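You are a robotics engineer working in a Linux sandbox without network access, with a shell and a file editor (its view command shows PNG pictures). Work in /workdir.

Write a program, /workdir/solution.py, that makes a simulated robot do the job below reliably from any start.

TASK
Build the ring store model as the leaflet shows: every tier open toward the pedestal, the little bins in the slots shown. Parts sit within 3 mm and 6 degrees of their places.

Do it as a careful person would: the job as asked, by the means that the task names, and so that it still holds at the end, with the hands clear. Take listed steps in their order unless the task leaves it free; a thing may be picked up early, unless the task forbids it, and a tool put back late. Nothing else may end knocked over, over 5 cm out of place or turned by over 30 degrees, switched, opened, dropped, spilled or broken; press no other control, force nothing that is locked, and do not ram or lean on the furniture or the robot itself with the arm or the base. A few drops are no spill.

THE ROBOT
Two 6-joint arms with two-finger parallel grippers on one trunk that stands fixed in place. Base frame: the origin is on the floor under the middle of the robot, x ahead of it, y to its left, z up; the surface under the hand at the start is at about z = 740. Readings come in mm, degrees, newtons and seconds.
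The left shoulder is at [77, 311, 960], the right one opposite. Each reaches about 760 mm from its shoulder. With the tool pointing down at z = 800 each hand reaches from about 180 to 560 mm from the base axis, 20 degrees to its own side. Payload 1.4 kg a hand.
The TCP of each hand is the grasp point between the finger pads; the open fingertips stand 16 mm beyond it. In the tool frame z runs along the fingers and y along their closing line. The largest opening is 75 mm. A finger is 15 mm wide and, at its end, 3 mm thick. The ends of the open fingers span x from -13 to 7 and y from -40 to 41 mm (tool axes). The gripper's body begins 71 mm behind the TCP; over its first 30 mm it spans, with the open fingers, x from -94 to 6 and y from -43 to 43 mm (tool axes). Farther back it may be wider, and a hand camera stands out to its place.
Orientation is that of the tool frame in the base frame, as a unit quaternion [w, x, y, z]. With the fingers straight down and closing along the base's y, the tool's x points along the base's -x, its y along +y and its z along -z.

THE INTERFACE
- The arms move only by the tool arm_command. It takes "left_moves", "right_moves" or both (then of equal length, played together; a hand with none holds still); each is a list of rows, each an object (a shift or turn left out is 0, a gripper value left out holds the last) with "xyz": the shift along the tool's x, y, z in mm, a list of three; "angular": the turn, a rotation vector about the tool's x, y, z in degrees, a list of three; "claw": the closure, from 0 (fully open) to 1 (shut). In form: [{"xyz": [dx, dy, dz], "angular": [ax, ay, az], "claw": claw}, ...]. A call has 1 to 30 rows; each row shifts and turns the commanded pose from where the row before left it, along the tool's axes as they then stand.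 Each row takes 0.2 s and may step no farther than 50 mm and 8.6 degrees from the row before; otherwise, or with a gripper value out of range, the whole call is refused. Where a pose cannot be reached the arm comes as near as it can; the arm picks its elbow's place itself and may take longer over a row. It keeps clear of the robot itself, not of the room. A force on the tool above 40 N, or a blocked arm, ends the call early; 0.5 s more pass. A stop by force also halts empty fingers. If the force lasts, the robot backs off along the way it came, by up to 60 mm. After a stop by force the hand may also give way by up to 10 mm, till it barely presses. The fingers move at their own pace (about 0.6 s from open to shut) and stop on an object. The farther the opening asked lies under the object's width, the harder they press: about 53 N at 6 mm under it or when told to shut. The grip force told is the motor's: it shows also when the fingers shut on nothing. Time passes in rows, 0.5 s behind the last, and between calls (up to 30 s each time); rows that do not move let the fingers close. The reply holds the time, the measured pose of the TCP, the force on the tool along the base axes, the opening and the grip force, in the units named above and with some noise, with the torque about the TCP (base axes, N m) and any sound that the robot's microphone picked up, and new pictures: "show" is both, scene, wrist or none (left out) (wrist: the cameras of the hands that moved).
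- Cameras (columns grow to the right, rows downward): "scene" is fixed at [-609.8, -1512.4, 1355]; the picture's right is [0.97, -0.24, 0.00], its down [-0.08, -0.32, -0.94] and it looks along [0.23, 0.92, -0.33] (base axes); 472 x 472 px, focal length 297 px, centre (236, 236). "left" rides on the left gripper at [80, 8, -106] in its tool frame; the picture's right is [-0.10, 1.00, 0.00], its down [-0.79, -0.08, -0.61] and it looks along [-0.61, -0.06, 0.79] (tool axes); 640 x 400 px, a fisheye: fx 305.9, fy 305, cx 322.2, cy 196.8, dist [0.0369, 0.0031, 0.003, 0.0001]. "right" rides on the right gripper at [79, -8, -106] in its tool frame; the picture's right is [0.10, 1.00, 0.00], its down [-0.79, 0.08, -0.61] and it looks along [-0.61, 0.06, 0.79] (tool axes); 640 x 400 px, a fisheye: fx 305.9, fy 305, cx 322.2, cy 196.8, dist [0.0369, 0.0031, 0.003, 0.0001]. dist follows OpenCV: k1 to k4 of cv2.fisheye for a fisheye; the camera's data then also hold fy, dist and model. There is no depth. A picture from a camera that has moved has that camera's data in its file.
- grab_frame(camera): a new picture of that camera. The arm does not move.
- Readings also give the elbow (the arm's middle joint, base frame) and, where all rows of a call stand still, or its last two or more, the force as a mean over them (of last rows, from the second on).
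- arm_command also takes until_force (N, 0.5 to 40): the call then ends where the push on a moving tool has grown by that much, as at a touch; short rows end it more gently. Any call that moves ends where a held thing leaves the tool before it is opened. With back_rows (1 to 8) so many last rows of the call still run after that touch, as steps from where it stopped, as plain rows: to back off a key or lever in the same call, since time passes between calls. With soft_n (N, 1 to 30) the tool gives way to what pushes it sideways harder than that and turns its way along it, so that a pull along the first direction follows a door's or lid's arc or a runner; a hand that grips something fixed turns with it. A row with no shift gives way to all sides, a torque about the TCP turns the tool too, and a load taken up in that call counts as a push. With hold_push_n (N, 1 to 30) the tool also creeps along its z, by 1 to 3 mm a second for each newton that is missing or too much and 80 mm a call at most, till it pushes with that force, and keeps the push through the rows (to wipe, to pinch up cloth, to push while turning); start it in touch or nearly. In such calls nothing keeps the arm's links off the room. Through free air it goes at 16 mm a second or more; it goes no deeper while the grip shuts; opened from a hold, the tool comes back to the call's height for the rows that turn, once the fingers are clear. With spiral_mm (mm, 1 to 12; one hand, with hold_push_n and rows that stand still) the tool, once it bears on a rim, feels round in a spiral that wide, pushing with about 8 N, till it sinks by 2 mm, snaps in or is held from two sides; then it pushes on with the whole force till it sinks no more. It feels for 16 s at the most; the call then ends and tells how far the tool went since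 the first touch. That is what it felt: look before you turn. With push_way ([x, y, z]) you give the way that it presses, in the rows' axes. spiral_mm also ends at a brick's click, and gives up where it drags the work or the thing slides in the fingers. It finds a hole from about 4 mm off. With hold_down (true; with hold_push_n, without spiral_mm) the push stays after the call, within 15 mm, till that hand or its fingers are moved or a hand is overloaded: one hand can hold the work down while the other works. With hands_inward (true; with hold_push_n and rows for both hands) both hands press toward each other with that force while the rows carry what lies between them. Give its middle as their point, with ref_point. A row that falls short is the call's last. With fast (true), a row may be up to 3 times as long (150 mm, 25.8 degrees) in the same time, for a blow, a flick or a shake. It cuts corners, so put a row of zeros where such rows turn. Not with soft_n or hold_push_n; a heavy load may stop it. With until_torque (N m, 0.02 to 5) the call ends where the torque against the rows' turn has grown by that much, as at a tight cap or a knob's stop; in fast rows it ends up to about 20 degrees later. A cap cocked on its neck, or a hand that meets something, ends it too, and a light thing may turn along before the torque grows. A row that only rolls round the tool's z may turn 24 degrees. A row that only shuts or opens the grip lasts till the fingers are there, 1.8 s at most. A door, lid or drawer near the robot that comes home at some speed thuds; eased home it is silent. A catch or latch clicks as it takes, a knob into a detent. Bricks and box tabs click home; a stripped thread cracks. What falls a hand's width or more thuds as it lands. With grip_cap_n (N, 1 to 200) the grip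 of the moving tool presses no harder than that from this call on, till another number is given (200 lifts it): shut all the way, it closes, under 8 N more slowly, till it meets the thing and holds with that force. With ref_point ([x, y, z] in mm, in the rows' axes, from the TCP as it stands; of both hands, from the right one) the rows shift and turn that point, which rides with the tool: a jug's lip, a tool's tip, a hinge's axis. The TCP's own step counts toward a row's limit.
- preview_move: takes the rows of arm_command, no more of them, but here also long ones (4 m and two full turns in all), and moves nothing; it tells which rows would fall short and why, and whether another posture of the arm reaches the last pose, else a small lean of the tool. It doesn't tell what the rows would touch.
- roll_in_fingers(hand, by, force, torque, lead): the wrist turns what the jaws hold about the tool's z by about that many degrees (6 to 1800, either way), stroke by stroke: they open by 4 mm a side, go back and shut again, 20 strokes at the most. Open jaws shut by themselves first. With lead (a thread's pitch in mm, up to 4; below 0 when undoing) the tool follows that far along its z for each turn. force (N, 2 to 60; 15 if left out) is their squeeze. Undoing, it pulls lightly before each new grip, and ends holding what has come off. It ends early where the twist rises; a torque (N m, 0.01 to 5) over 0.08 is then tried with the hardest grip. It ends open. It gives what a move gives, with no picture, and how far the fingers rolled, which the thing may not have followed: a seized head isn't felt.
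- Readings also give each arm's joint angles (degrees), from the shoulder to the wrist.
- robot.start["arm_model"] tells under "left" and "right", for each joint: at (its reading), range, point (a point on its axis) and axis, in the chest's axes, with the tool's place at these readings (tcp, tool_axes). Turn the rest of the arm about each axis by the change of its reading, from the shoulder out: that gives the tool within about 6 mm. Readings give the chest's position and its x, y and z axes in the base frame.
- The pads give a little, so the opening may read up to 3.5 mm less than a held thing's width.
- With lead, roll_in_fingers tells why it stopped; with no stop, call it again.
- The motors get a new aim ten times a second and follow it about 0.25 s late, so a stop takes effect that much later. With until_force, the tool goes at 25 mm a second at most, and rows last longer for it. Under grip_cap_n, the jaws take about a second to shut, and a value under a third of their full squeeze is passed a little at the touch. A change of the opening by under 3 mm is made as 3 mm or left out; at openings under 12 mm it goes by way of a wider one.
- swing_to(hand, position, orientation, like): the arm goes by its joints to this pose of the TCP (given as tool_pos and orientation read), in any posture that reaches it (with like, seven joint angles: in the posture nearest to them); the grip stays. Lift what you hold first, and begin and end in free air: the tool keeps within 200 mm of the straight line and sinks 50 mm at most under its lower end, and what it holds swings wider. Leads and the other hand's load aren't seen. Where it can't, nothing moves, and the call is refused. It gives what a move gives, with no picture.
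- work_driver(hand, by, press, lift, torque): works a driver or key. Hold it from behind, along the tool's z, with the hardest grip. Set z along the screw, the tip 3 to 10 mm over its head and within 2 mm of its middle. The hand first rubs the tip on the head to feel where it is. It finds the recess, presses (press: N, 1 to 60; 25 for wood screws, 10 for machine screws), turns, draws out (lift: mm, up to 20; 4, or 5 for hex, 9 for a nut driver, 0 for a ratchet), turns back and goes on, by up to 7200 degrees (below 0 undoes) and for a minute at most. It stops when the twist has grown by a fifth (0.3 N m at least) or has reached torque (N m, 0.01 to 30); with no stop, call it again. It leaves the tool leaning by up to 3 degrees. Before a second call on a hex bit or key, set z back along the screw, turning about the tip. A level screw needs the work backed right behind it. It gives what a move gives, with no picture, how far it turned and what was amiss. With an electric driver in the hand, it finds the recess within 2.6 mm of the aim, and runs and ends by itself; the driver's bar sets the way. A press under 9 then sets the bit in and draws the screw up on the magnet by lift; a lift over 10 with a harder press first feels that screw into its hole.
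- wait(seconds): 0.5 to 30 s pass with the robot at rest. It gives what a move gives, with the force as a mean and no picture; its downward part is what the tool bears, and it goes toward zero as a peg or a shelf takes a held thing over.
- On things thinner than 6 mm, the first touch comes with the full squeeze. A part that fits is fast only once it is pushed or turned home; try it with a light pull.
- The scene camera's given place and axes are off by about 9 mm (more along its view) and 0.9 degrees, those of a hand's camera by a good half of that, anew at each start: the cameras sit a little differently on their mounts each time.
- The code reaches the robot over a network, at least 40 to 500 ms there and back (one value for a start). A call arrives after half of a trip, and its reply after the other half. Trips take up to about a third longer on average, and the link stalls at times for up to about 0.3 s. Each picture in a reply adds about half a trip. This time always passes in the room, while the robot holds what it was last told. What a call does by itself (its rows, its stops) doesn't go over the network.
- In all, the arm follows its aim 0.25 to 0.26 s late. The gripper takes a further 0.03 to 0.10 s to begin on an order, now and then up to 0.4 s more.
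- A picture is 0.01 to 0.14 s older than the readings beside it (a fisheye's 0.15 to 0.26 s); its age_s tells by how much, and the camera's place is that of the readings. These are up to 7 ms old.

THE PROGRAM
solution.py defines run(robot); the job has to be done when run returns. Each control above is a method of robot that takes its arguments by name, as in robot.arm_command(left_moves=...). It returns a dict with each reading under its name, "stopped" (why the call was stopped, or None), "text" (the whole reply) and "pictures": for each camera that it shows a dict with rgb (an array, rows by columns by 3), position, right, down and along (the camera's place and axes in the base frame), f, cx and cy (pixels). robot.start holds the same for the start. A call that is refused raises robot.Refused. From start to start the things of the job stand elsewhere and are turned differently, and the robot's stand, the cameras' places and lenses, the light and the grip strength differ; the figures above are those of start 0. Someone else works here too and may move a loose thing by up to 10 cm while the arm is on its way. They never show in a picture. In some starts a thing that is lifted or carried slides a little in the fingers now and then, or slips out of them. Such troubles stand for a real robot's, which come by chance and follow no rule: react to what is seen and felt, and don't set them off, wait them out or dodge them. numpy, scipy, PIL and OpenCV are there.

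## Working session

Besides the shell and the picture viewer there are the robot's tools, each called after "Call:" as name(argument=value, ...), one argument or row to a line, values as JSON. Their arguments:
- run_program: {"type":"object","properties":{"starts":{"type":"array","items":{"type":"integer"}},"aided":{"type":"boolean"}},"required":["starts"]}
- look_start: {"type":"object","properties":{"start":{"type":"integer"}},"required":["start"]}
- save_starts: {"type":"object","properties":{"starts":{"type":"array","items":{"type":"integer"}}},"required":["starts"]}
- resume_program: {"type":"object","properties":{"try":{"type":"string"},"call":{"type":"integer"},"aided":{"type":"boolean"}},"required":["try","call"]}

Start 0 reads:
t: 0.0
left_tool_pos: [333.3, 511.6, 957.9]
left_orientation: [0.001, -0.006, 1.0, 0.008]
left_contact_force: [-1.0, -0.7, -0.6]
left_ft_torque: [0.01, 0.02, 0.03]
left_gripper_width: 74.9
left_finger_force: 0.1
left_joint angles: [-33.5, 23.9, 0.0, 80.6, 74.9, 90.7, -32.7]
left_elbow: [166.0, 370.0, 1201.1]
right_tool_pos: [314.9, -534.1, 957.4]
right_orientation: [0.003, 0.006, 1.0, -0.009]
right_contact_force: [0.4, 0.2, -0.5]
right_ft_torque: [0.01, 0.03, 0.0]
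right_gripper_width: 74.9
right_finger_force: 0.1
right_joint angles: [-37.8, 23.3, 0.0, 81.5, 74.4, 90.7, -37.1]
right_elbow: [158.0, -375.9, 1203.2]
chest position: [-0.1, 0.0, 960.0]
chest axes: [[1.0, -0.0002, 0.0], [0.0002, 1.0, 0.0], [0.0, 0.0, 1.0]]
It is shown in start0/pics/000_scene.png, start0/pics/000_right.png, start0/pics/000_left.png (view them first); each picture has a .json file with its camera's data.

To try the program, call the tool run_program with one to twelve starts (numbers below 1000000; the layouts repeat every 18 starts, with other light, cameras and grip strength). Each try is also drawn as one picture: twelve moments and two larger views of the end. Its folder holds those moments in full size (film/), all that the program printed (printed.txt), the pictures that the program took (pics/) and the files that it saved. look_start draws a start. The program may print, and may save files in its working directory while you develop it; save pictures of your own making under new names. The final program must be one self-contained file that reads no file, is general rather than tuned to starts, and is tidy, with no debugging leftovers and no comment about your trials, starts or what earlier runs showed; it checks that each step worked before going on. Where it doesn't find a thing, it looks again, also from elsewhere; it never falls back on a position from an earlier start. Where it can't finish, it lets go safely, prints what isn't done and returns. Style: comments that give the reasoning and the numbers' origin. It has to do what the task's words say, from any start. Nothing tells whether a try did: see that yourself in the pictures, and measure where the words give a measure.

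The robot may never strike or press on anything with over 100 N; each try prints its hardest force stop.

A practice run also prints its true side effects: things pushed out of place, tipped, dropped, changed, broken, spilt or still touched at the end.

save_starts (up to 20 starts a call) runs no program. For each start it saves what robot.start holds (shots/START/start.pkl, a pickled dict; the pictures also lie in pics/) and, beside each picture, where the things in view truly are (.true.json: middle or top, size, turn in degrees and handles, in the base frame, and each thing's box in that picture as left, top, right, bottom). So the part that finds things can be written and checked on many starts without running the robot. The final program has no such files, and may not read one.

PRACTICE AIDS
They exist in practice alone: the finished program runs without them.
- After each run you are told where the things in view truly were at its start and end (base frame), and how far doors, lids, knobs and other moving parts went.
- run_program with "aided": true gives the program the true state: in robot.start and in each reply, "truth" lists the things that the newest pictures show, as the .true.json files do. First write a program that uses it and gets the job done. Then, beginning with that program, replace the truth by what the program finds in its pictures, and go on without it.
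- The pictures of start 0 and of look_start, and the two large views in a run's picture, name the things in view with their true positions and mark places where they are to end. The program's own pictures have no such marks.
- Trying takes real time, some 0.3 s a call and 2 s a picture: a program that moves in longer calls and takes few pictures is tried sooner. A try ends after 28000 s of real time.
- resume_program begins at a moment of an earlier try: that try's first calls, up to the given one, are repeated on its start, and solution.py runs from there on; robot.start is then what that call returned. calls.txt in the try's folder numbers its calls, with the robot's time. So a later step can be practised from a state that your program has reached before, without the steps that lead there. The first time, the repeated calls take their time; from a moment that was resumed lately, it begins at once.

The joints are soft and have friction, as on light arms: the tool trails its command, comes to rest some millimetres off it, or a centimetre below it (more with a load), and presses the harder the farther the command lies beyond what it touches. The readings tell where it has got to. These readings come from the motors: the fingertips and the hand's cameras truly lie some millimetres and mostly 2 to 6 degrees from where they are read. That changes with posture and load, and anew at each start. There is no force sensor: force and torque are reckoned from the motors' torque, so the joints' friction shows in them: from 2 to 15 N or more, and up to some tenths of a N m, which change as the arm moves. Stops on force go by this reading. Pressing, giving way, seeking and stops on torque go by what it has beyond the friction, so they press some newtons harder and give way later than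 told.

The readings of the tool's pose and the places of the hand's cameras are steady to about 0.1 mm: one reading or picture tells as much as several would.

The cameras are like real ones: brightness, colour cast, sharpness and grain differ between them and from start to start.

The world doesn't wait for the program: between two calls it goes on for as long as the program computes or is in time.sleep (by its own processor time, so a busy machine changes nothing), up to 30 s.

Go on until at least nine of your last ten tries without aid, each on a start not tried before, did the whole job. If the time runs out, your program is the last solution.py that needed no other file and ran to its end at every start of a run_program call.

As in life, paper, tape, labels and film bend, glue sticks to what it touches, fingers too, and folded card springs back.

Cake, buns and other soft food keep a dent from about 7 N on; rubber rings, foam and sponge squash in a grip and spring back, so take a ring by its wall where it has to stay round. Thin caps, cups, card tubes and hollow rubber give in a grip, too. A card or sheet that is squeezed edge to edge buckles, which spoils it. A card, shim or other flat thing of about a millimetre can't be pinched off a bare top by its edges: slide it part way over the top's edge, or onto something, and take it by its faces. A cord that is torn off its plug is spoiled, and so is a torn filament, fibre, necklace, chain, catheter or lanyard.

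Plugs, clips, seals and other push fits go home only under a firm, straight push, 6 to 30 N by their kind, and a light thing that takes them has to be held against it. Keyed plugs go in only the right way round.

```bash
cd /workdir; ls -laR . | head -50; cat start0/pics/*.json; nproc; free -g; python3 -c "import cv2, numpy, scipy; print(cv2.__version__, numpy.__version__, scipy.__version__)"
```

```text
.:
total 16
drwxr-xr-x  4 agent agent 4096 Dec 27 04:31 .
drwxr-xr-x 22 root  root  4096 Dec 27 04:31 ..
drwxr-xr-x  2 agent agent 4096 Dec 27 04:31 pics
drwxr-xr-x  3 agent agent 4096 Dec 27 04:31 start0

./pics:
total 8
drwxr-xr-x 2 agent agent 4096 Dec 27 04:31 .
drwxr-xr-x 4 agent agent 4096 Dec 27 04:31 ..

./start0:
total 12
drwxr-xr-x 3 agent agent 4096 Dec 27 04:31 .
drwxr-xr-x 4 agent agent 4096 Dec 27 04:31 ..
drwxr-xr-x 2 agent agent 4096 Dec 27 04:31 pics

./start0/pics:
total 1064
drwxr-xr-x 2 agent agent   4096 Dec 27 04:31 .
drwxr-xr-x 3 agent agent   4096 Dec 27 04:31 ..
-rw-r--r-- 1 agent agent    271 Jan  1  1970 000_left.json
-rw-r--r-- 1 agent agent 321836 Jan  1  1970 000_left.png
-rw-r--r-- 1 agent agent    272 Jan  1  1970 000_right.json
-rw-r--r-- 1 agent agent 364934 Jan  1  1970 000_right.png
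-rw-r--r-- 1 agent agent    197 Jan  1  1970 000_scene.json
-rw-r--r-- 1 agent agent 376180 Jan  1  1970 000_scene.png
{"position": [253.3, 516.3, 1064.0], "right": [0.0858, 0.9962, 0.0162], "down": [0.7867, -0.0777, 0.6125], "along": [0.6114, -0.0398, -0.7904], "f": 305.9, "cx": 322.2, "cy": 196.8, "fy": 305.0, "dist": [0.0369, 0.0031, 0.003, 0.0001], "model": "fisheye", "age_s": 0.217}{"position": [235.3, -538.8, 1064.6], "right": [-0.0836, 0.9963, -0.0185], "down": [0.7856, 0.0774, 0.6139], "along": [0.6131, 0.0367, -0.7891], "f": 305.9, "cx": 322.2, "cy": 196.8, "fy": 305.0, "dist": [0.0369, 0.0031, 0.003, 0.0001], "model": "fisheye", "age_s": 0.219}{"position": [-609.8, -1512.4, 1355.0], "right": [0.9703, -0.2421, 0.0], "down": [-0.0791, -0.3173, -0.945], "along": [0.2287, 0.9169, -0.327], "f": 297.1, "cx": 236.0, "cy": 236.0, "age_s": 0.136}2
               total        used        free      shared  buff/cache   available
Mem:               3           0           3           0           0           3
Swap:              0           0           0
4.12.0 2.3.5 1.16.1
```

View /workdir/start0/pics/000_scene.png

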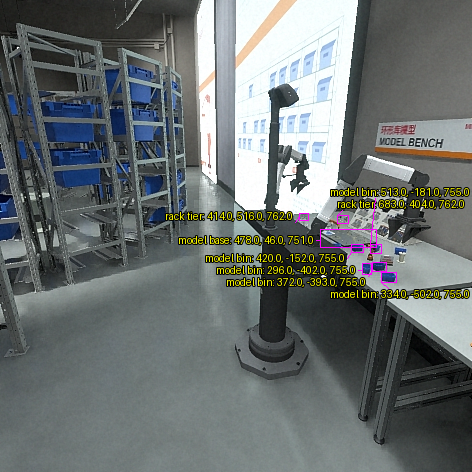

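View /workdir/start0/pics/000_right.png

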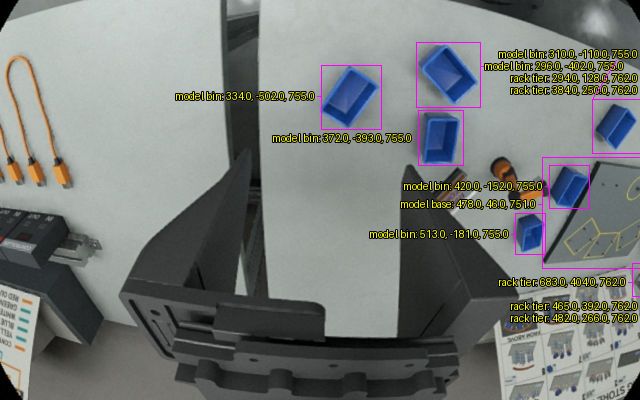

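View /workdir/start0/pics/000_left.png

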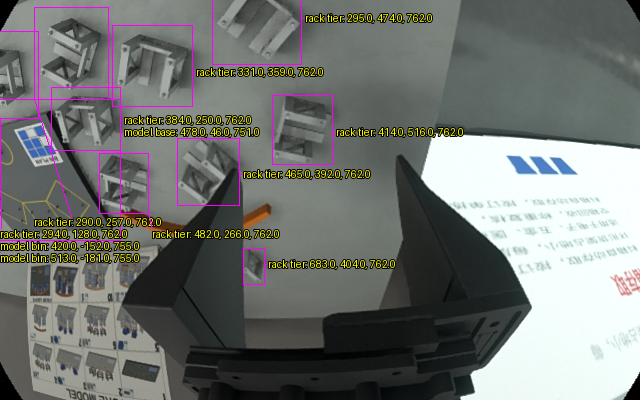

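Call:
save_starts(
  starts=[0,1,2,3,4,5,6,7,8,9,10,11,12,13,14,15,16,17],
)

```text
shots/0: start.pkl, pics/000_scene.true.json, pics/000_right.true.json, pics/000_left.true.json
shots/1: start.pkl, pics/000_scene.true.json, pics/000_right.true.json, pics/000_left.true.json
shots/2: start.pkl, pics/000_scene.true.json, pics/000_right.true.json, pics/000_left.true.json
shots/3: start.pkl, pics/000_scene.true.json, pics/000_right.true.json, pics/000_left.true.json
shots/4: start.pkl, pics/000_scene.true.json, pics/000_right.true.json, pics/000_left.true.json
shots/5: start.pkl, pics/000_scene.true.json, pics/000_right.true.json, pics/000_left.true.json
shots/6: start.pkl, pics/000_scene.true.json, pics/000_right.true.json, pics/000_left.true.json
shots/7: start.pkl, pics/000_scene.true.json, pics/000_right.true.json, pics/000_left.true.json
shots/8: start.pkl, pics/000_scene.true.json, pics/000_right.true.json, pics/000_left.true.json
shots/9: start.pkl, pics/000_scene.true.json, pics/000_right.true.json, pics/000_left.true.json
shots/10: start.pkl, pics/000_scene.true.json, pics/000_right.true.json, pics/000_left.true.json
shots/11: start.pkl, pics/000_scene.true.json, pics/000_right.true.json, pics/000_left.true.json
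shots/12: start.pkl, pics/000_scene.true.json, pics/000_right.true.json, pics/000_left.true.json
shots/13: start.pkl, pics/000_scene.true.json, pics/000_right.true.json, pics/000_left.true.json
shots/14: start.pkl, pics/000_scene.true.json, pics/000_right.true.json, pics/000_left.true.json
shots/15: start.pkl, pics/000_scene.true.json, pics/000_right.true.json, pics/000_left.true.json
shots/16: start.pkl, pics/000_scene.true.json, pics/000_right.true.json, pics/000_left.true.json
shots/17: start.pkl, pics/000_scene.true.json, pics/000_right.true.json, pics/000_left.true.json
```

Call:
look_start(
  start=1,
)

```text
t: 0.0
left_tool_pos: [259.6, 470.9, 1017.0]
left_orientation: [-0.004, -0.005, 1.0, 0.005]
left_contact_force: [-0.1, 0.2, 0.2]
left_ft_torque: [0.0, -0.01, 0.02]
left_gripper_width: 74.9
left_finger_force: 0.0
left_joint angles: [-34.7, 6.0, 0.0, 89.9, 84.0, 90.7, -34.1]
left_elbow: [99.0, 326.9, 1223.0]
right_tool_pos: [300.4, -141.1, 956.5]
right_orientation: [-0.003, -0.004, 1.0, 0.005]
right_contact_force: [0.4, -0.4, -0.2]
right_ft_torque: [0.02, -0.02, 0.01]
right_gripper_width: 74.9
right_finger_force: 0.2
right_joint angles: [28.9, 12.0, 0.0, 96.7, 71.3, 89.3, 28.4]
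right_elbow: [126.0, -264.0, 1218.0]
chest position: [0.2, 0.2, 959.9]
chest axes: [[1.0, -0.0002, 0.0], [0.0002, 1.0, 0.0], [0.0, 0.0, 1.0]]
pictures: runs/002_start1/pics/000_scene.png, runs/002_start1/pics/000_right.png, runs/002_start1/pics/000_left.png
```

```bash
cd /workdir; ls -R shots/0 runs; cat shots/0/pics/000_left.true.json; echo; cat shots/0/pics/000_right.true.json; echo; cat shots/0/pics/000_scene.true.json; python3 -c "
import pickle
d=pickle.load(open('shots/0/start.pkl','rb'))
for k,v in d.items():
    if k=='pictures':
        for kk,vv in v.items(): print(kk,{a:(b if a!='rgb' else b.shape) for a,b in vv.items()})
    else: print(k,v)
"
```

```text
runs:
002_start1

runs/002_start1:
pics

runs/002_start1/pics:
000_left.json
000_left.png
000_right.json
000_right.png
000_scene.json
000_scene.png

shots/0:
pics
start.pkl

shots/0/pics:
000_left.json
000_left.png
000_left.true.json
000_right.json
000_right.png
000_right.true.json
000_scene.json
000_scene.png
000_scene.true.json
{"time_s": 0.0, "things": [{"name": "model base", "centre": [478.0, 46.0, 751.0], "size": [280.0, 220.0, 22.0], "yaw": -88.0, "tilt": 0, "foot_top_z": [740.0, 762.0], "box": [-45, 99, 120, 240]}, {"name": "rack tier", "centre": [290.0, 257.0, 762.0], "size": [58.0, 56.0, 44.0], "yaw": -37.0, "tilt": 0, "foot_top_z": [740.0, 784.0], "box": [34, 7, 108, 99]}, {"name": "rack tier", "centre": [384.0, 250.0, 762.0], "size": [58.0, 56.0, 44.0], "yaw": 79.0, "tilt": 0, "foot_top_z": [740.0, 784.0], "box": [51, 87, 120, 150]}, {"name": "rack tier", "centre": [295.0, 474.0, 762.0], "size": [58.0, 56.0, 44.0], "yaw": 49.0, "tilt": 0, "foot_top_z": [740.0, 784.0], "box": [212, -22, 301, 64]}, {"name": "model bin", "centre": [372.0, -393.0, 755.0], "size": [35.0, 54.0, 30.0], "yaw": 97.0, "tilt":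 0, "foot_top_z": [740.0, 770.0]}, {"name": "model bin", "centre": [334.0, -502.0, 755.0], "size": [35.0, 54.0, 30.0], "yaw": 62.0, "tilt": 0, "foot_top_z": [740.0, 770.0]}, {"name": "rack tier", "centre": [294.0, 128.0, 762.0], "size": [58.0, 56.0, 44.0], "yaw": -18.0, "tilt": 0, "foot_top_z": [740.0, 784.0], "box": [-36, 31, 38, 118]}, {"name": "rack tier", "centre": [465.0, 392.0, 762.0], "size": [58.0, 56.0, 44.0], "yaw": -52.0, "tilt": 0, "foot_top_z": [740.0, 784.0], "box": [177, 138, 239, 205]}, {"name": "rack tier", "centre": [331.0, 359.0, 762.0], "size": [58.0, 56.0, 44.0], "yaw": 65.0, "tilt": 0, "foot_top_z": [740.0, 784.0], "box": [112, 25, 192, 106]}, {"name": "model bin", "centre": [296.0, -402.0, 755.0], "size": [35.0, 54.0, 30.0], "yaw": 144.0, "tilt": 0, "foot_top_z": [740.0, 770.0]}, {"name": "model bin", "centre": [420.0, -152.0, 755.0], "size": [35.0, 54.0, 30.0], "yaw": -94.0, "tilt": 0, "foot_top_z": [740.0, 770.0], "box": [-45, 158, -36, 184]}, {"name": "rack tier", "centre": [482.0, 266.0, 762.0], "size": [58.0, 56.0, 44.0], "yaw": 157.0, "tilt": 0, "foot_top_z": [740.0, 784.0], "box": [99, 153, 148, 213]}, {"name": "rack tier", "centre": [683.0, 404.0, 762.0], "size": [58.0, 56.0, 44.0], "yaw": 115.0, "tilt": 0, "foot_top_z": [740.0, 784.0], "box": [243, 248, 264, 284]}, {"name": "rack tier", "centre": [414.0, 516.0, 762.0], "size": [58.0, 56.0, 44.0], "yaw": 163.0, "tilt": 0, "foot_top_z": [740.0, 784.0], "box": [272, 95, 332, 164]}, {"name": "model bin", "centre": [310.0, -110.0, 755.0], "size": [35.0, 54.0, 30.0], "yaw": 70.0, "tilt": 0, "foot_top_z": [740.0, 770.0]}, {"name": "model bin", "centre": [513.0, -181.0, 755.0], "size": [35.0, 54.0, 30.0], "yaw": -66.0, "tilt": 0, "foot_top_z": [740.0, 770.0], "box": [-45, 189, -18, 221]}]}
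{"time_s": 0.0, "things": [{"name": "model base", "centre": [478.0, 46.0, 751.0], "size": [280.0, 220.0, 22.0], "yaw": -88.0, "tilt": 0, "foot_top_z": [740.0, 762.0], "box": [542, 157, 679, 268]}, {"name": "rack tier", "centre": [290.0, 257.0, 762.0], "size": [58.0, 56.0, 44.0], "yaw": -37.0, "tilt": 0, "foot_top_z": [740.0, 784.0]}, {"name": "rack tier", "centre": [384.0, 250.0, 762.0], "size": [58.0, 56.0, 44.0], "yaw": 79.0, "tilt": 0, "foot_top_z": [740.0, 784.0], "box": [672, 168, 690, 199]}, {"name": "rack tier", "centre": [295.0, 474.0, 762.0], "size": [58.0, 56.0, 44.0], "yaw": 49.0, "tilt": 0, "foot_top_z": [740.0, 784.0]}, {"name": "model bin", "centre": [372.0, -393.0, 755.0], "size": [35.0, 54.0, 30.0], "yaw": 97.0, "tilt": 0, "foot_top_z": [740.0, 770.0], "box": [418, 110, 463, 165]}, {"name": "model bin", "centre": [334.0, -502.0, 755.0], "size": [35.0, 54.0, 30.0], "yaw": 62.0, "tilt": 0, "foot_top_z": [740.0, 770.0], "box": [321, 65, 381, 129]}, {"name": "rack tier", "centre": [294.0, 128.0, 762.0], "size": [58.0, 56.0, 44.0], "yaw": -18.0, "tilt": 0, "foot_top_z": [740.0, 784.0], "box": [666, 117, 689, 166]}, {"name": "rack tier", "centre": [465.0, 392.0, 762.0], "size": [58.0, 56.0, 44.0], "yaw": -52.0, "tilt": 0, "foot_top_z": [740.0, 784.0], "box": [677, 209, 690, 239]}, {"name": "rack tier", "centre": [331.0, 359.0, 762.0], "size": [58.0, 56.0, 44.0], "yaw": 65.0, "tilt": 0, "foot_top_z": [740.0, 784.0]}, {"name": "model bin", "centre": [296.0, -402.0, 755.0], "size": [35.0, 54.0, 30.0], "yaw": 144.0, "tilt": 0, "foot_top_z": [740.0, 770.0], "box": [416, 42, 480, 107]}, {"name": "model bin", "centre": [420.0, -152.0, 755.0], "size": [35.0, 54.0, 30.0], "yaw": -94.0, "tilt": 0, "foot_top_z": [740.0, 770.0], "box": [549, 165, 589, 208]}, {"name": "rack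 tier", "centre": [482.0, 266.0, 762.0], "size": [58.0, 56.0, 44.0], "yaw": 157.0, "tilt": 0, "foot_top_z": [740.0, 784.0], "box": [651, 205, 684, 243]}, {"name": "rack tier", "centre": [683.0, 404.0, 762.0], "size": [58.0, 56.0, 44.0], "yaw": 115.0, "tilt": 0, "foot_top_z": [740.0, 784.0], "box": [632, 263, 662, 296]}, {"name": "rack tier", "centre": [414.0, 516.0, 762.0], "size": [58.0, 56.0, 44.0], "yaw": 163.0, "tilt": 0, "foot_top_z": [740.0, 784.0]}, {"name": "model bin", "centre": [310.0, -110.0, 755.0], "size": [35.0, 54.0, 30.0], "yaw": 70.0, "tilt": 0, "foot_top_z": [740.0, 770.0], "box": [592, 99, 640, 153]}, {"name": "model bin", "centre": [513.0, -181.0, 755.0], "size": [35.0, 54.0, 30.0], "yaw": -66.0, "tilt": 0, "foot_top_z": [740.0, 770.0], "box": [515, 213, 545, 254]}]}
{"time_s": 0.0, "things": [{"name": "model base", "centre": [478.0, 46.0, 751.0], "size": [280.0, 220.0, 22.0], "yaw": -88.0, "tilt": 0, "foot_top_z": [740.0, 762.0], "box": [320, 229, 376, 247]}, {"name": "rack tier", "centre": [290.0, 257.0, 762.0], "size": [58.0, 56.0, 44.0], "yaw": -37.0, "tilt": 0, "foot_top_z": [740.0, 784.0]}, {"name": "rack tier", "centre": [384.0, 250.0, 762.0], "size": [58.0, 56.0, 44.0], "yaw": 79.0, "tilt": 0, "foot_top_z": [740.0, 784.0]}, {"name": "rack tier", "centre": [295.0, 474.0, 762.0], "size": [58.0, 56.0, 44.0], "yaw": 49.0, "tilt": 0, "foot_top_z": [740.0, 784.0]}, {"name": "model bin", "centre": [372.0, -393.0, 755.0], "size": [35.0, 54.0, 30.0], "yaw": 97.0, "tilt": 0, "foot_top_z": [740.0, 770.0], "box": [372, 262, 386, 271]}, {"name": "model bin", "centre": [334.0, -502.0, 755.0], "size": [35.0, 54.0, 30.0], "yaw": 62.0, "tilt": 0, "foot_top_z": [740.0, 770.0], "box": [381, 272, 396, 282]}, {"name": "rack tier", "centre": [294.0, 128.0, 762.0],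 "size": [58.0, 56.0, 44.0], "yaw": -18.0, "tilt": 0, "foot_top_z": [740.0, 784.0]}, {"name": "rack tier", "centre": [465.0, 392.0, 762.0], "size": [58.0, 56.0, 44.0], "yaw": -52.0, "tilt": 0, "foot_top_z": [740.0, 784.0]}, {"name": "rack tier", "centre": [331.0, 359.0, 762.0], "size": [58.0, 56.0, 44.0], "yaw": 65.0, "tilt": 0, "foot_top_z": [740.0, 784.0]}, {"name": "model bin", "centre": [296.0, -402.0, 755.0], "size": [35.0, 54.0, 30.0], "yaw": 144.0, "tilt": 0, "foot_top_z": [740.0, 770.0], "box": [362, 263, 371, 274]}, {"name": "model bin", "centre": [420.0, -152.0, 755.0], "size": [35.0, 54.0, 30.0], "yaw": -94.0, "tilt": 0, "foot_top_z": [740.0, 770.0], "box": [351, 244, 363, 252]}, {"name": "rack tier", "centre": [482.0, 266.0, 762.0], "size": [58.0, 56.0, 44.0], "yaw": 157.0, "tilt": 0, "foot_top_z": [740.0, 784.0]}, {"name": "rack tier", "centre": [683.0, 404.0, 762.0], "size": [58.0, 56.0, 44.0], "yaw": 115.0, "tilt": 0, "foot_top_z": [740.0, 784.0], "box": [337, 215, 348, 223]}, {"name": "rack tier", "centre": [414.0, 516.0, 762.0], "size": [58.0, 56.0, 44.0], "yaw": 163.0, "tilt": 0, "foot_top_z": [740.0, 784.0], "box": [299, 213, 308, 220]}, {"name": "model bin", "centre": [310.0, -110.0, 755.0], "size": [35.0, 54.0, 30.0], "yaw": 70.0, "tilt": 0, "foot_top_z": [740.0, 770.0]}, {"name": "model bin", "centre": [513.0, -181.0, 755.0], "size": [35.0, 54.0, 30.0], "yaw": -66.0, "tilt": 0, "foot_top_z": [740.0, 770.0], "box": [370, 244, 381, 253]}]}stopped None
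text t: 0.0
left_tool_pos: [333.3, 511.6, 957.9]
left_orientation: [0.001, -0.006, 1.0, 0.008]
left_contact_force: [-1.0, -0.7, -0.6]
left_ft_torque: [0.01, 0.02, 0.03]
left_gripper_width: 74.9
left_finger_force: 0.1
left_joint angles: [-33.5, 23.9, 0.0, 80.6, 74.9, 90.7, -32.7]
left_elbow: [166.0, 370.0, 1201.1]
right_tool_pos: [314.9, -534.1, 957.4]
right_orientation: [0.003, 0.006, 1.0, -0.009]
right_contact_force: [0.4, 0.2, -0.5]
right_ft_torque: [0.01, 0.03, 0.0]
right_gripper_width: 74.9
right_finger_force: 0.1
right_joint angles: [-37.8, 23.3, 0.0, 81.5, 74.4, 90.7, -37.1]
right_elbow: [158.0, -375.9, 1203.2]
chest position: [-0.1, 0.0, 960.0]
chest axes: [[1.0, -0.0002, 0.0], [0.0002, 1.0, 0.0], [0.0, 0.0, 1.0]]
t 0.0
left_tool_pos [333.3, 511.6, 957.9]
left_orientation [0.001, -0.006, 1.0, 0.008]
left_contact_force [-1.0, -0.7, -0.6]
left_ft_torque [0.01, 0.02, 0.03]
left_gripper_width 74.9
left_finger_force 0.1
left_joint angles [-33.5, 23.9, 0.0, 80.6, 74.9, 90.7, -32.7]
left_elbow [166.0, 370.0, 1201.1]
right_tool_pos [314.9, -534.1, 957.4]
right_orientation [0.003, 0.006, 1.0, -0.009]
right_contact_force [0.4, 0.2, -0.5]
right_ft_torque [0.01, 0.03, 0.0]
right_gripper_width 74.9
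right_finger_force 0.1
right_joint angles [-37.8, 23.3, 0.0, 81.5, 74.4, 90.7, -37.1]
right_elbow [158.0, -375.9, 1203.2]
chest position [-0.1, 0.0, 960.0]
chest axes [[1.0, -0.0002, 0.0], [0.0002, 1.0, 0.0], [0.0, 0.0, 1.0]]
scene {'position': array([ -609.8, -1512.4,  1355. ]), 'right': array([ 0.9703, -0.2421,  0.    ]), 'down': array([-0.0791, -0.3173, -0.945 ]), 'along': array([ 0.2287,  0.9169, -0.327 ]), 'f': 297.1, 'cx': 236.0, 'cy': 236.0, 'age_s': 0.136, 'rgb': (472, 472, 3)}
right {'position': array([ 235.3, -538.8, 1064.6]), 'right': array([-0.0836,  0.9963, -0.0185]), 'down': array([0.7856, 0.0774, 0.6139]), 'along': array([ 0.6131,  0.0367, -0.7891]), 'f': 305.9, 'cx': 322.2, 'cy': 196.8, 'fy': 305.0, 'dist': array([0.0369, 0.0031, 0.003 , 0.0001]), 'model': 'fisheye', 'age_s': 0.219, 'rgb': (400, 640, 3)}
left {'position': array([ 253.3,  516.3, 1064. ]), 'right': array([0.0858, 0.9962, 0.0162]), 'down': array([ 0.7867, -0.0777,  0.6125]), 'along': array([ 0.6114, -0.0398, -0.7904]), 'f': 305.9, 'cx': 322.2, 'cy': 196.8, 'fy': 305.0, 'dist': array([0.0369, 0.0031, 0.003 , 0.0001]), 'model': 'fisheye', 'age_s': 0.217, 'rgb': (400, 640, 3)}
arm_model {'left': {'at': [-33.48, 23.87, 0.0, 80.59, 74.91, 90.7, -32.73], 'range': [[-148.0, 173.0], [-88.0, 118.0], [0.0, 0.0], [2.0, 175.0], [-88.0, 88.0], [2.0, 178.0], [-118.0, 118.0]], 'point': [[60.0, 300.0, -40.9], [76.7, 311.0, 0.0], [76.7, 311.0, 0.0], [165.8, 369.9, 241.4], [376.2, 509.1, 238.3], [409.8, 531.3, 164.8], [376.9, 510.1, 129.0]], 'axis': [[0.0, 0.0, -1.0], [-0.5516, 0.8341, 0.0], [0.0, 0.0, 0.0], [-0.5516, 0.8341, 0.0], [-0.5516, 0.8341, 0.0], [0.834, 0.5516, 0.0109], [-0.0024, -0.0162, 0.9999]], 'slides': [False, False, False, False, False, False, False], 'tcp': [333.2, 511.7, -2.0], 'tool_axes':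 [[-0.9999, -0.0131, -0.0026], [-0.0132, 0.9998, 0.0161], [0.0024, 0.0162, -0.9999]]}, 'right': {'at': [-37.83, 23.28, 0.0, 81.5, 74.38, 90.67, -37.12], 'range': [[-148.0, 173.0], [-88.0, 118.0], [0.0, 0.0], [2.0, 175.0], [-88.0, 88.0], [2.0, 178.0], [-118.0, 118.0]], 'point': [[60.0, -300.0, -40.9], [75.8, -312.2, 0.0], [75.8, -312.2, 0.0], [158.2, -376.2, 242.5], [357.4, -530.9, 238.0], [389.4, -555.8, 164.6], [358.4, -532.3, 128.7]], 'axis': [[0.0, 0.0, 1.0], [0.6134, 0.7898, 0.0], [0.0, 0.0, 0.0], [0.6134, 0.7898, 0.0], [0.6134, 0.7898, 0.0], [-0.7897, 0.6133, -0.0146], [0.0043, -0.0182, -0.9998]], 'slides': [False, False, False, False, False, False, False], 'tcp': [315.0, -534.1, -2.4], 'tool_axes': [[-0.9999, 0.0124, -0.0046], [0.0125, 0.9998, -0.0182], [0.0043, -0.0182, -0.9998]]}}
```

View /workdir/runs/002_start1/pics/000_right.png

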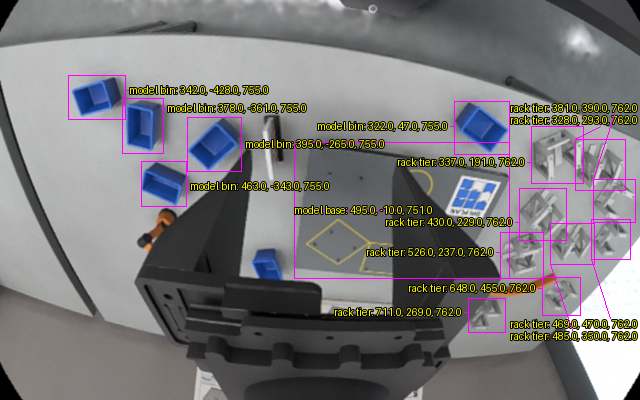

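View /workdir/runs/002_start1/pics/000_left.png

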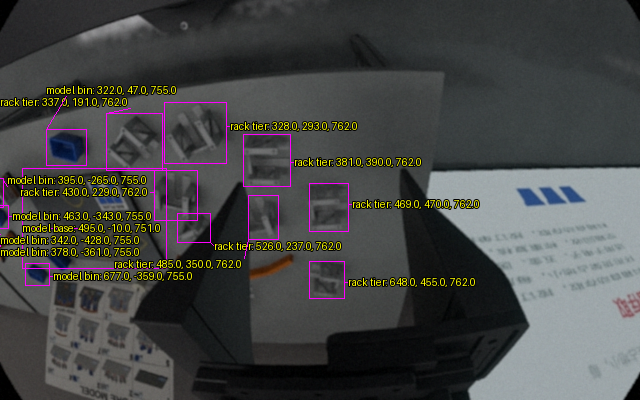

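```bash
cd /workdir; cat > summ.py <<'E'
import json,glob,pickle
for s in range(18):
    th={}
    for f in glob.glob(f'shots/{s}/pics/*.true.json'):
        for t in json.load(open(f))['things']:
            th[(t['name'],tuple(t['centre']))]=t
    d=pickle.load(open(f'shots/{s}/start.pkl','rb'))
    print(s,'L',d['left_tool_pos'],'R',d['right_tool_pos'],d['chest position'])
    for n in sorted(set(k[0] for k in th)):
        print('   ',n,len([k for k in th if k[0]==n]),[(int(t['centre'][0]),int(t['centre'][1]),int(t['yaw'])) for k,t in th.items() if k[0]==n], set((t['centre'][2],tuple(t['size'])) for k,t in th.items() if k[0]==n))
E
python3 summ.py
python3 -c "
import cv2,numpy as np
for c in ['left','right']:
    im=cv2.imread(f'shots/0/pics/000_{c}.png')
    cv2.imwrite(f'pics/s0_{c}.png',cv2.resize(im,None,fx=2.5,fy=2.5,interpolation=cv2.INTER_CUBIC))
"
```

```text
0 L [333.3, 511.6, 957.9] R [314.9, -534.1, 957.4] [-0.1, 0.0, 960.0]
    model base 1 [(478, 46, -88)] {(751.0, (280.0, 220.0, 22.0))}
    model bin 6 [(372, -393, 97), (334, -502, 62), (296, -402, 144), (420, -152, -94), (310, -110, 70), (513, -181, -66)] {(755.0, (35.0, 54.0, 30.0))}
    rack tier 9 [(290, 257, -37), (384, 250, 79), (295, 474, 49), (294, 128, -18), (465, 392, -52), (331, 359, 65), (482, 266, 157), (683, 404, 115), (414, 516, 163)] {(762.0, (58.0, 56.0, 44.0))}
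1 L [259.6, 470.9, 1017.0] R [300.4, -141.1, 956.5] [0.2, 0.2, 959.9]
    model base 1 [(495, -10, -90)] {(751.0, (280.0, 220.0, 22.0))}
    model bin 6 [(342, -428, -167), (677, -359, 154), (395, -265, 47), (378, -361, -99), (463, -343, -20), (322, 47, 160)] {(755.0, (35.0, 54.0, 30.0))}
    rack tier 9 [(337, 191, 126), (328, 293, -73), (381, 390, 175), (430, 229, -109), (711, 269, 176), (469, 470, -178), (526, 237, 23), (648, 455, -17), (485, 350, -82)] {(762.0, (58.0, 56.0, 44.0))}
2 L [313.1, 356.2, 955.2] R [283.1, -316.8, 998.4] [-0.1, -0.1, 959.9]
    model base 1 [(417, -162, -179)] {(751.0, (280.0, 220.0, 22.0))}
    model bin 6 [(233, -382, 29), (510, -329, -143), (380, -632, -157), (275, -628, -80), (511, -512, -73), (465, -604, -128)] {(755.0, (35.0, 54.0, 30.0))}
    rack tier 9 [(228, -253, 0), (293, 33, -84), (280, 345, -128), (500, 43, -151), (315, 151, -102), (304, 240, 8), (385, 19, 15), (434, 143, -96), (449, 255, 68)] {(762.0, (58.0, 56.0, 44.0))}
3 L [310.6, 128.7, 994.8] R [353.0, -171.8, 956.2] [-0.0, 0.0, 960.1]
    model base 1 [(445, -10, -90)] {(751.0, (280.0, 220.0, 22.0))}
    model bin 6 [(275, -49, 60), (598, -246, -18), (295, -347, 83), (441, -361, 70), (365, -230, 61), (595, -163, -166)] {(755.0, (35.0, 54.0, 30.0))}
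    rack tier 9 [(274, 192, -3), (277, 62, -81), (289, 434, 105), (305, 305, 178), (365, 198, 144), (372, 407, -5), (685, 313, 143), (467, 280, 65), (471, 431, 53)] {(762.0, (58.0, 56.0, 44.0))}
4 L [315.0, 348.6, 959.2] R [259.8, -297.4, 1004.6] [0.1, -0.0, 960.1]
    model base 1 [(441, -156, -94)] {(751.0, (280.0, 220.0, 22.0))}
    model bin 6 [(190, -680, 5), (285, -472, 140), (253, -565, 130), (371, -539, -22), (386, -368, -46), (463, -397, 93)] {(755.0, (35.0, 54.0, 30.0))}
    rack tier 9 [(231, -78, 35), (242, 159, -133), (228, 55, 129), (362, 54, -80), (247, 267, 53), (344, 264, 103), (348, 170, -146), (429, 137, -87), (656, 127, -47)] {(762.0, (58.0, 56.0, 44.0))}
5 L [272.7, 6.6, 958.2] R [325.2, -426.9, 955.9] [-0.1, 0.0, 959.9]
    model base 1 [(404, -174, -89)] {(751.0, (280.0, 220.0, 22.0))}
    model bin 6 [(234, -166, -79), (267, -397, -17), (277, -514, -102), (565, -553, -134), (393, -463, 32), (439, -357, -75)] {(755.0, (35.0, 54.0, 30.0))}
    rack tier 9 [(226, -79, -83), (237, 39, 128), (230, 217, -102), (417, 42, 84), (329, 70, -84), (342, 175, 115), (351, 276, -128), (433, 169, -75), (578, 296, 21)] {(762.0, (58.0, 56.0, 44.0))}
6 L [280.4, 437.6, 1006.9] R [360.4, -227.5, 977.8] [-0.0, -0.0, 960.1]
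    model base 1 [(473, -31, -77)] {(751.0, (280.0, 220.0, 22.0))}
    model bin 6 [(278, -175, -120), (382, -253, -1), (302, -375, -77), (508, -410, 118), (370, -447, 81), (631, -329, 160)] {(755.0, (35.0, 54.0, 30.0))}
    rack tier 9 [(288, -72, 90), (277, 126, -136), (290, 251, -140), (382, 191, -95), (487, 208, -57), (366, 380, -176), (423, 513, -107), (700, 281, -114), (489, 359, 145)] {(762.0, (58.0, 56.0, 44.0))}
7 L [303.5, 141.9, 957.1] R [344.5, -190.0, 956.2] [-0.0, -0.1, 960.0]
    model base 1 [(395, -10, -90)] {(751.0, (280.0, 220.0, 22.0))}
    model bin 6 [(572, -305, 162), (294, -347, 143), (231, -49, -64), (377, -531, -140), (298, -425, 88), (221, -218, -77)] {(755.0, (35.0, 54.0, 30.0))}
    rack tier 9 [(224, 210, -11), (326, 386, -170), (225, 357, -85), (324, 205, -18), (229, 52, -12), (314, 531, -139), (438, 278, 0), (511, 469, -70), (419, 407, 142)] {(762.0, (58.0, 56.0, 44.0))}
8 L [318.1, 101.5, 957.0] R [309.3, -120.6, 956.6] [0.0, -0.0, 960.0]
    model base 1 [(433, 30, -89)] {(751.0, (280.0, 220.0, 22.0))}
    model bin 6 [(444, -166, -2), (253, -192, 1), (289, -392, 45), (363, -236, 107), (232, -40, -107), (279, -483, -166)] {(755.0, (35.0, 54.0, 30.0))}
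    rack tier 9 [(247, 243, -87), (238, 57, -95), (252, 473, 95), (349, 226, -161), (376, 337, 36), (335, 435, -105), (263, 347, 83), (674, 263, 71), (432, 480, -38)] {(762.0, (58.0, 56.0, 44.0))}
9 L [354.5, 174.5, 957.9] R [314.4, -107.5, 957.5] [-0.2, 0.1, 960.0]
    model base 1 [(512, -7, 92)] {(751.0, (280.0, 220.0, 22.0))}
    model bin 6 [(555, -212, -44), (384, -199, 152), (468, -502, 78), (336, -367, -165), (343, -90, 26), (661, -448, 17)] {(755.0, (35.0, 54.0, 30.0))}
    rack tier 9 [(275, 193, 10), (285, 289, -96), (384, 431, -86), (317, 71, 30), (387, 340, 128), (276, 375, -170), (448, 201, -76), (482, 321, -90), (475, 434, 101)] {(762.0, (58.0, 56.0, 44.0))}
10 L [321.1, 526.7, 959.5] R [306.5, -126.0, 1006.1] [-0.1, 0.1, 959.9]
    model base 1 [(495, 10, 175)] {(751.0, (280.0, 220.0, 22.0))}
    model bin 6 [(398, -280, 57), (401, -476, -78), (322, -155, 85), (399, -383, -133), (607, -373, -170), (432, -179, 57)] {(755.0, (35.0, 54.0, 30.0))}
    rack tier 9 [(532, 324, -15), (329, 381, -157), (449, 425, 12), (631, 220, 144), (322, 531, -79), (432, 535, 179), (489, 206, 160), (394, 272, 158), (536, 409, -91)] {(762.0, (58.0, 56.0, 44.0))}
11 L [290.3, 413.0, 955.3] R [269.8, -581.1, 958.9] [0.1, 0.2, 959.9]
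    model base 1 [(485, -112, 80)] {(751.0, (280.0, 220.0, 22.0))}
    model bin 6 [(411, -318, -88), (474, -588, 23), (693, -270, -37), (493, -442, 12), (665, -118, 150), (691, -402, 108)] {(755.0, (35.0, 54.0, 30.0))}
    rack tier 9 [(406, 95, -96), (374, 177, -103), (398, 262, -102), (487, 117, -89), (549, 261, 97), (610, 362, 76), (648, 98, -78), (565, 183, 3), (450, 383, 141)] {(762.0, (58.0, 56.0, 44.0))}
12 L [284.1, 434.7, 1013.8] R [323.1, -224.8, 956.2] [-0.0, -0.1, 960.0]
    model base 1 [(471, -53, -89)] {(751.0, (280.0, 220.0, 22.0))}
    model bin 6 [(318, -350, -1), (531, -517, 39), (277, -255, 74), (421, -251, 50), (281, -15, -93), (446, -447, -115)] {(755.0, (35.0, 54.0, 30.0))}
    rack tier 9 [(277, 136, -35), (280, 261, -128), (277, 382, -26), (392, 142, -100), (392, 244, -132), (427, 334, -81), (479, 165, -95), (370, 457, 12), (735, 240, -105)] {(762.0, (58.0, 56.0, 44.0))}
13 L [266.0, 49.5, 958.0] R [359.6, -249.9, 956.9] [0.0, 0.1, 960.0]
    model base 1 [(395, -60, -90)] {(751.0, (280.0, 220.0, 22.0))}
    model bin 6 [(219, -121, 104), (327, -398, -100), (358, -253, -24), (268, -582, 100), (249, -376, -4), (456, -436, 75)] {(755.0, (35.0, 54.0, 30.0))}
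    rack tier 9 [(222, -53, 2), (365, 288, 173), (362, 379, 26), (319, 140, -72), (216, 149, -173), (250, 360, -135), (224, 43, -63), (428, 172, -15), (606, 210, -172)] {(762.0, (58.0, 56.0, 44.0))}
14 L [261.4, 71.9, 1012.2] R [354.8, -169.5, 956.6] [-0.0, 0.1, 960.2]
    model base 1 [(423, 3, -97)] {(751.0, (280.0, 220.0, 22.0))}
    model bin 6 [(415, -216, -77), (233, -213, -87), (422, -330, -67), (340, -336, 169), (551, -217, -98), (339, -234, 141)] {(755.0, (35.0, 54.0, 30.0))}
    rack tier 9 [(230, 236, -10), (241, 322, -76), (415, 515, -87), (225, 451, -1), (355, 232, -92), (309, 479, -9), (235, 50, -126), (450, 227, -110), (462, 339, -70)] {(762.0, (58.0, 56.0, 44.0))}
15 L [303.5, 140.9, 1007.2] R [324.1, -80.7, 956.5] [-0.0, -0.0, 960.0]
    model base 1 [(445, 40, -90)] {(751.0, (280.0, 220.0, 22.0))}
    model bin 6 [(277, 11, -48), (391, -408, -133), (269, -104, -57), (425, -509, -65), (396, -286, -76), (507, -205, 10)] {(755.0, (35.0, 54.0, 30.0))}
    rack tier 9 [(295, 260, -82), (268, 343, -92), (329, 428, 2), (417, 259, 95), (312, 548, 98), (369, 346, 12), (422, 479, -31), (473, 343, -87), (604, 529, -141)] {(762.0, (58.0, 56.0, 44.0))}
16 L [310.1, 365.7, 954.2] R [301.0, -299.9, 991.6] [-0.1, -0.0, 960.0]
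    model base 1 [(437, -95, -89)] {(751.0, (280.0, 220.0, 22.0))}
    model bin 6 [(358, -558, 21), (355, -476, 44), (272, -310, 54), (228, -569, 143), (480, -383, -156), (377, -381, 123)] {(755.0, (35.0, 54.0, 30.0))}
    rack tier 9 [(250, 6, 12), (315, 133, -142), (221, 257, -122), (247, -171, 94), (329, 328, -93), (451, 189, 49), (444, 104, -92), (219, 115, 55), (463, 299, -169)] {(762.0, (58.0, 56.0, 44.0))}
17 L [236.4, 483.8, 1011.5] R [317.4, -95.9, 957.7] [0.1, -0.1, 960.0]
    model base 1 [(383, 40, 2)] {(751.0, (280.0, 220.0, 22.0))}
    model bin 6 [(366, -237, -154), (340, -449, -136), (650, -343, 173), (421, -423, -79), (310, -307, 87), (586, -145, 9)] {(755.0, (35.0, 54.0, 30.0))}
    rack tier 9 [(288, 213, 115), (292, 361, 54), (280, 473, 88), (481, 216, -90), (380, 299, -82), (442, 420, -84), (471, 305, -111), (364, 530, -164), (633, 456, 124)] {(762.0, (58.0, 56.0, 44.0))}
```

View /workdir/pics/s0_left.png

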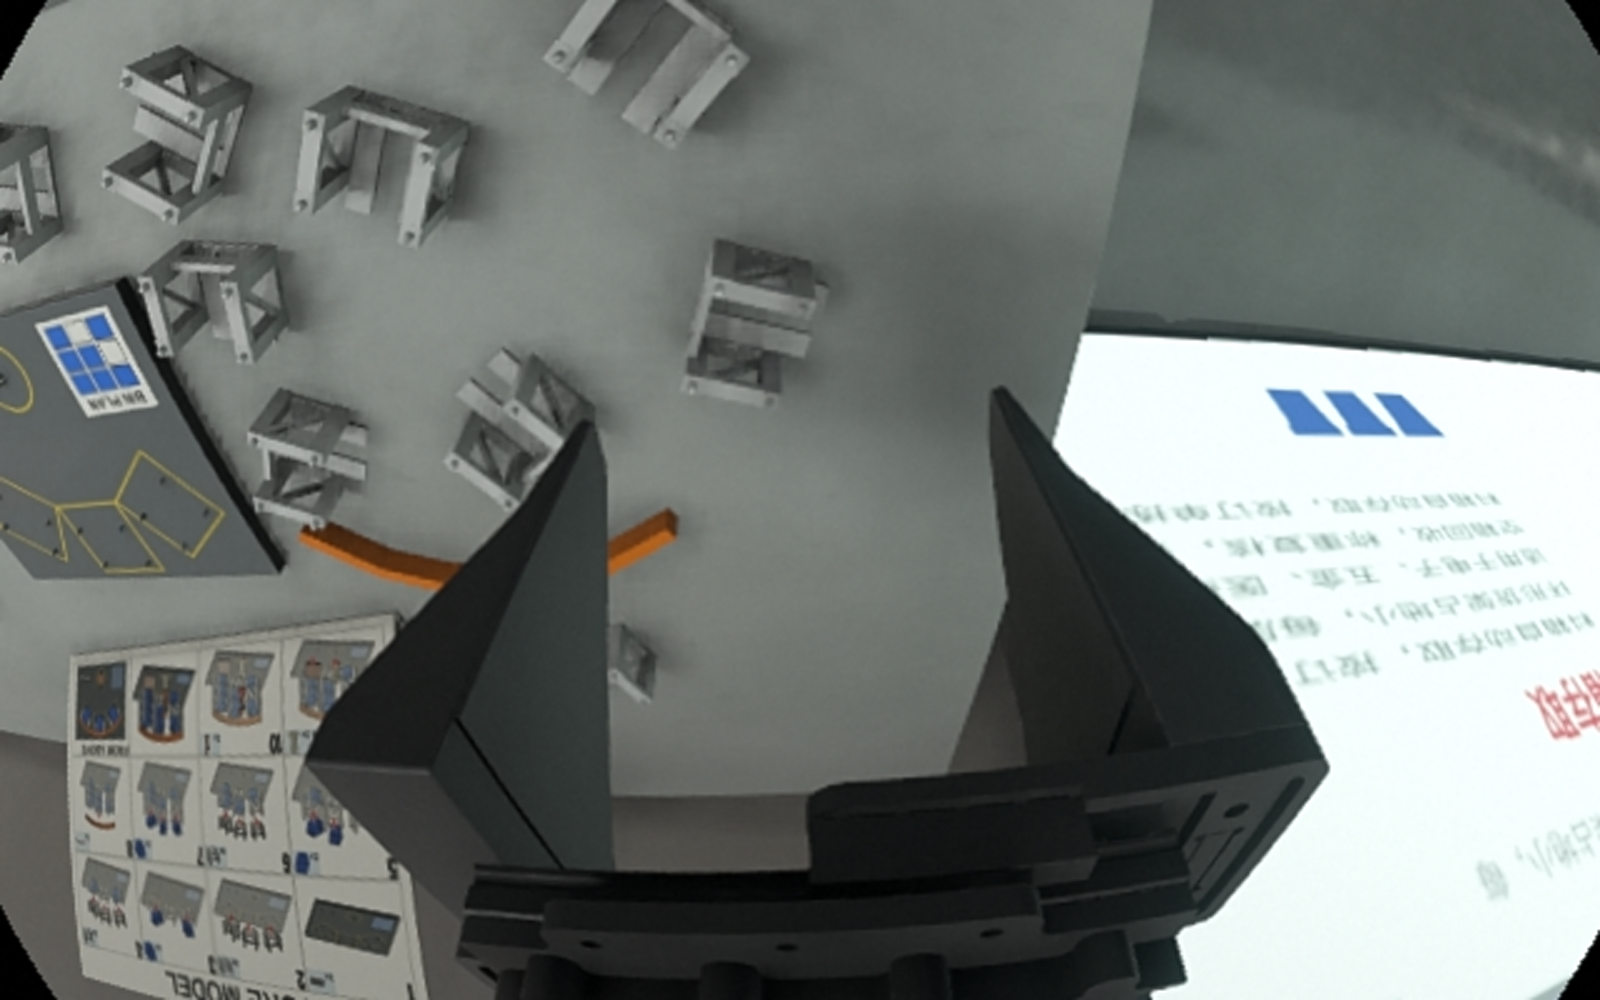

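```bash
cd /workdir; python3 -c "
import cv2,numpy as np
for k,ss in enumerate([(2,3,4,5),(7,8,9,10),(11,13,14,17)]):
    rows=[]
    for s in ss:
        r=[]
        for c in ['left','right']:
            im=cv2.imread(f'shots/{s}/pics/000_{c}.png')[::-1,::-1].copy()
            cv2.putText(im,f'{s}{c[0]}',(5,25),0,0.8,(0,255,255),2)
            r.append(im)
        rows.append(np.hstack(r))
    cv2.imwrite(f'pics/ov{k}.png',np.vstack(rows))
"
```

```text
(no output)
```

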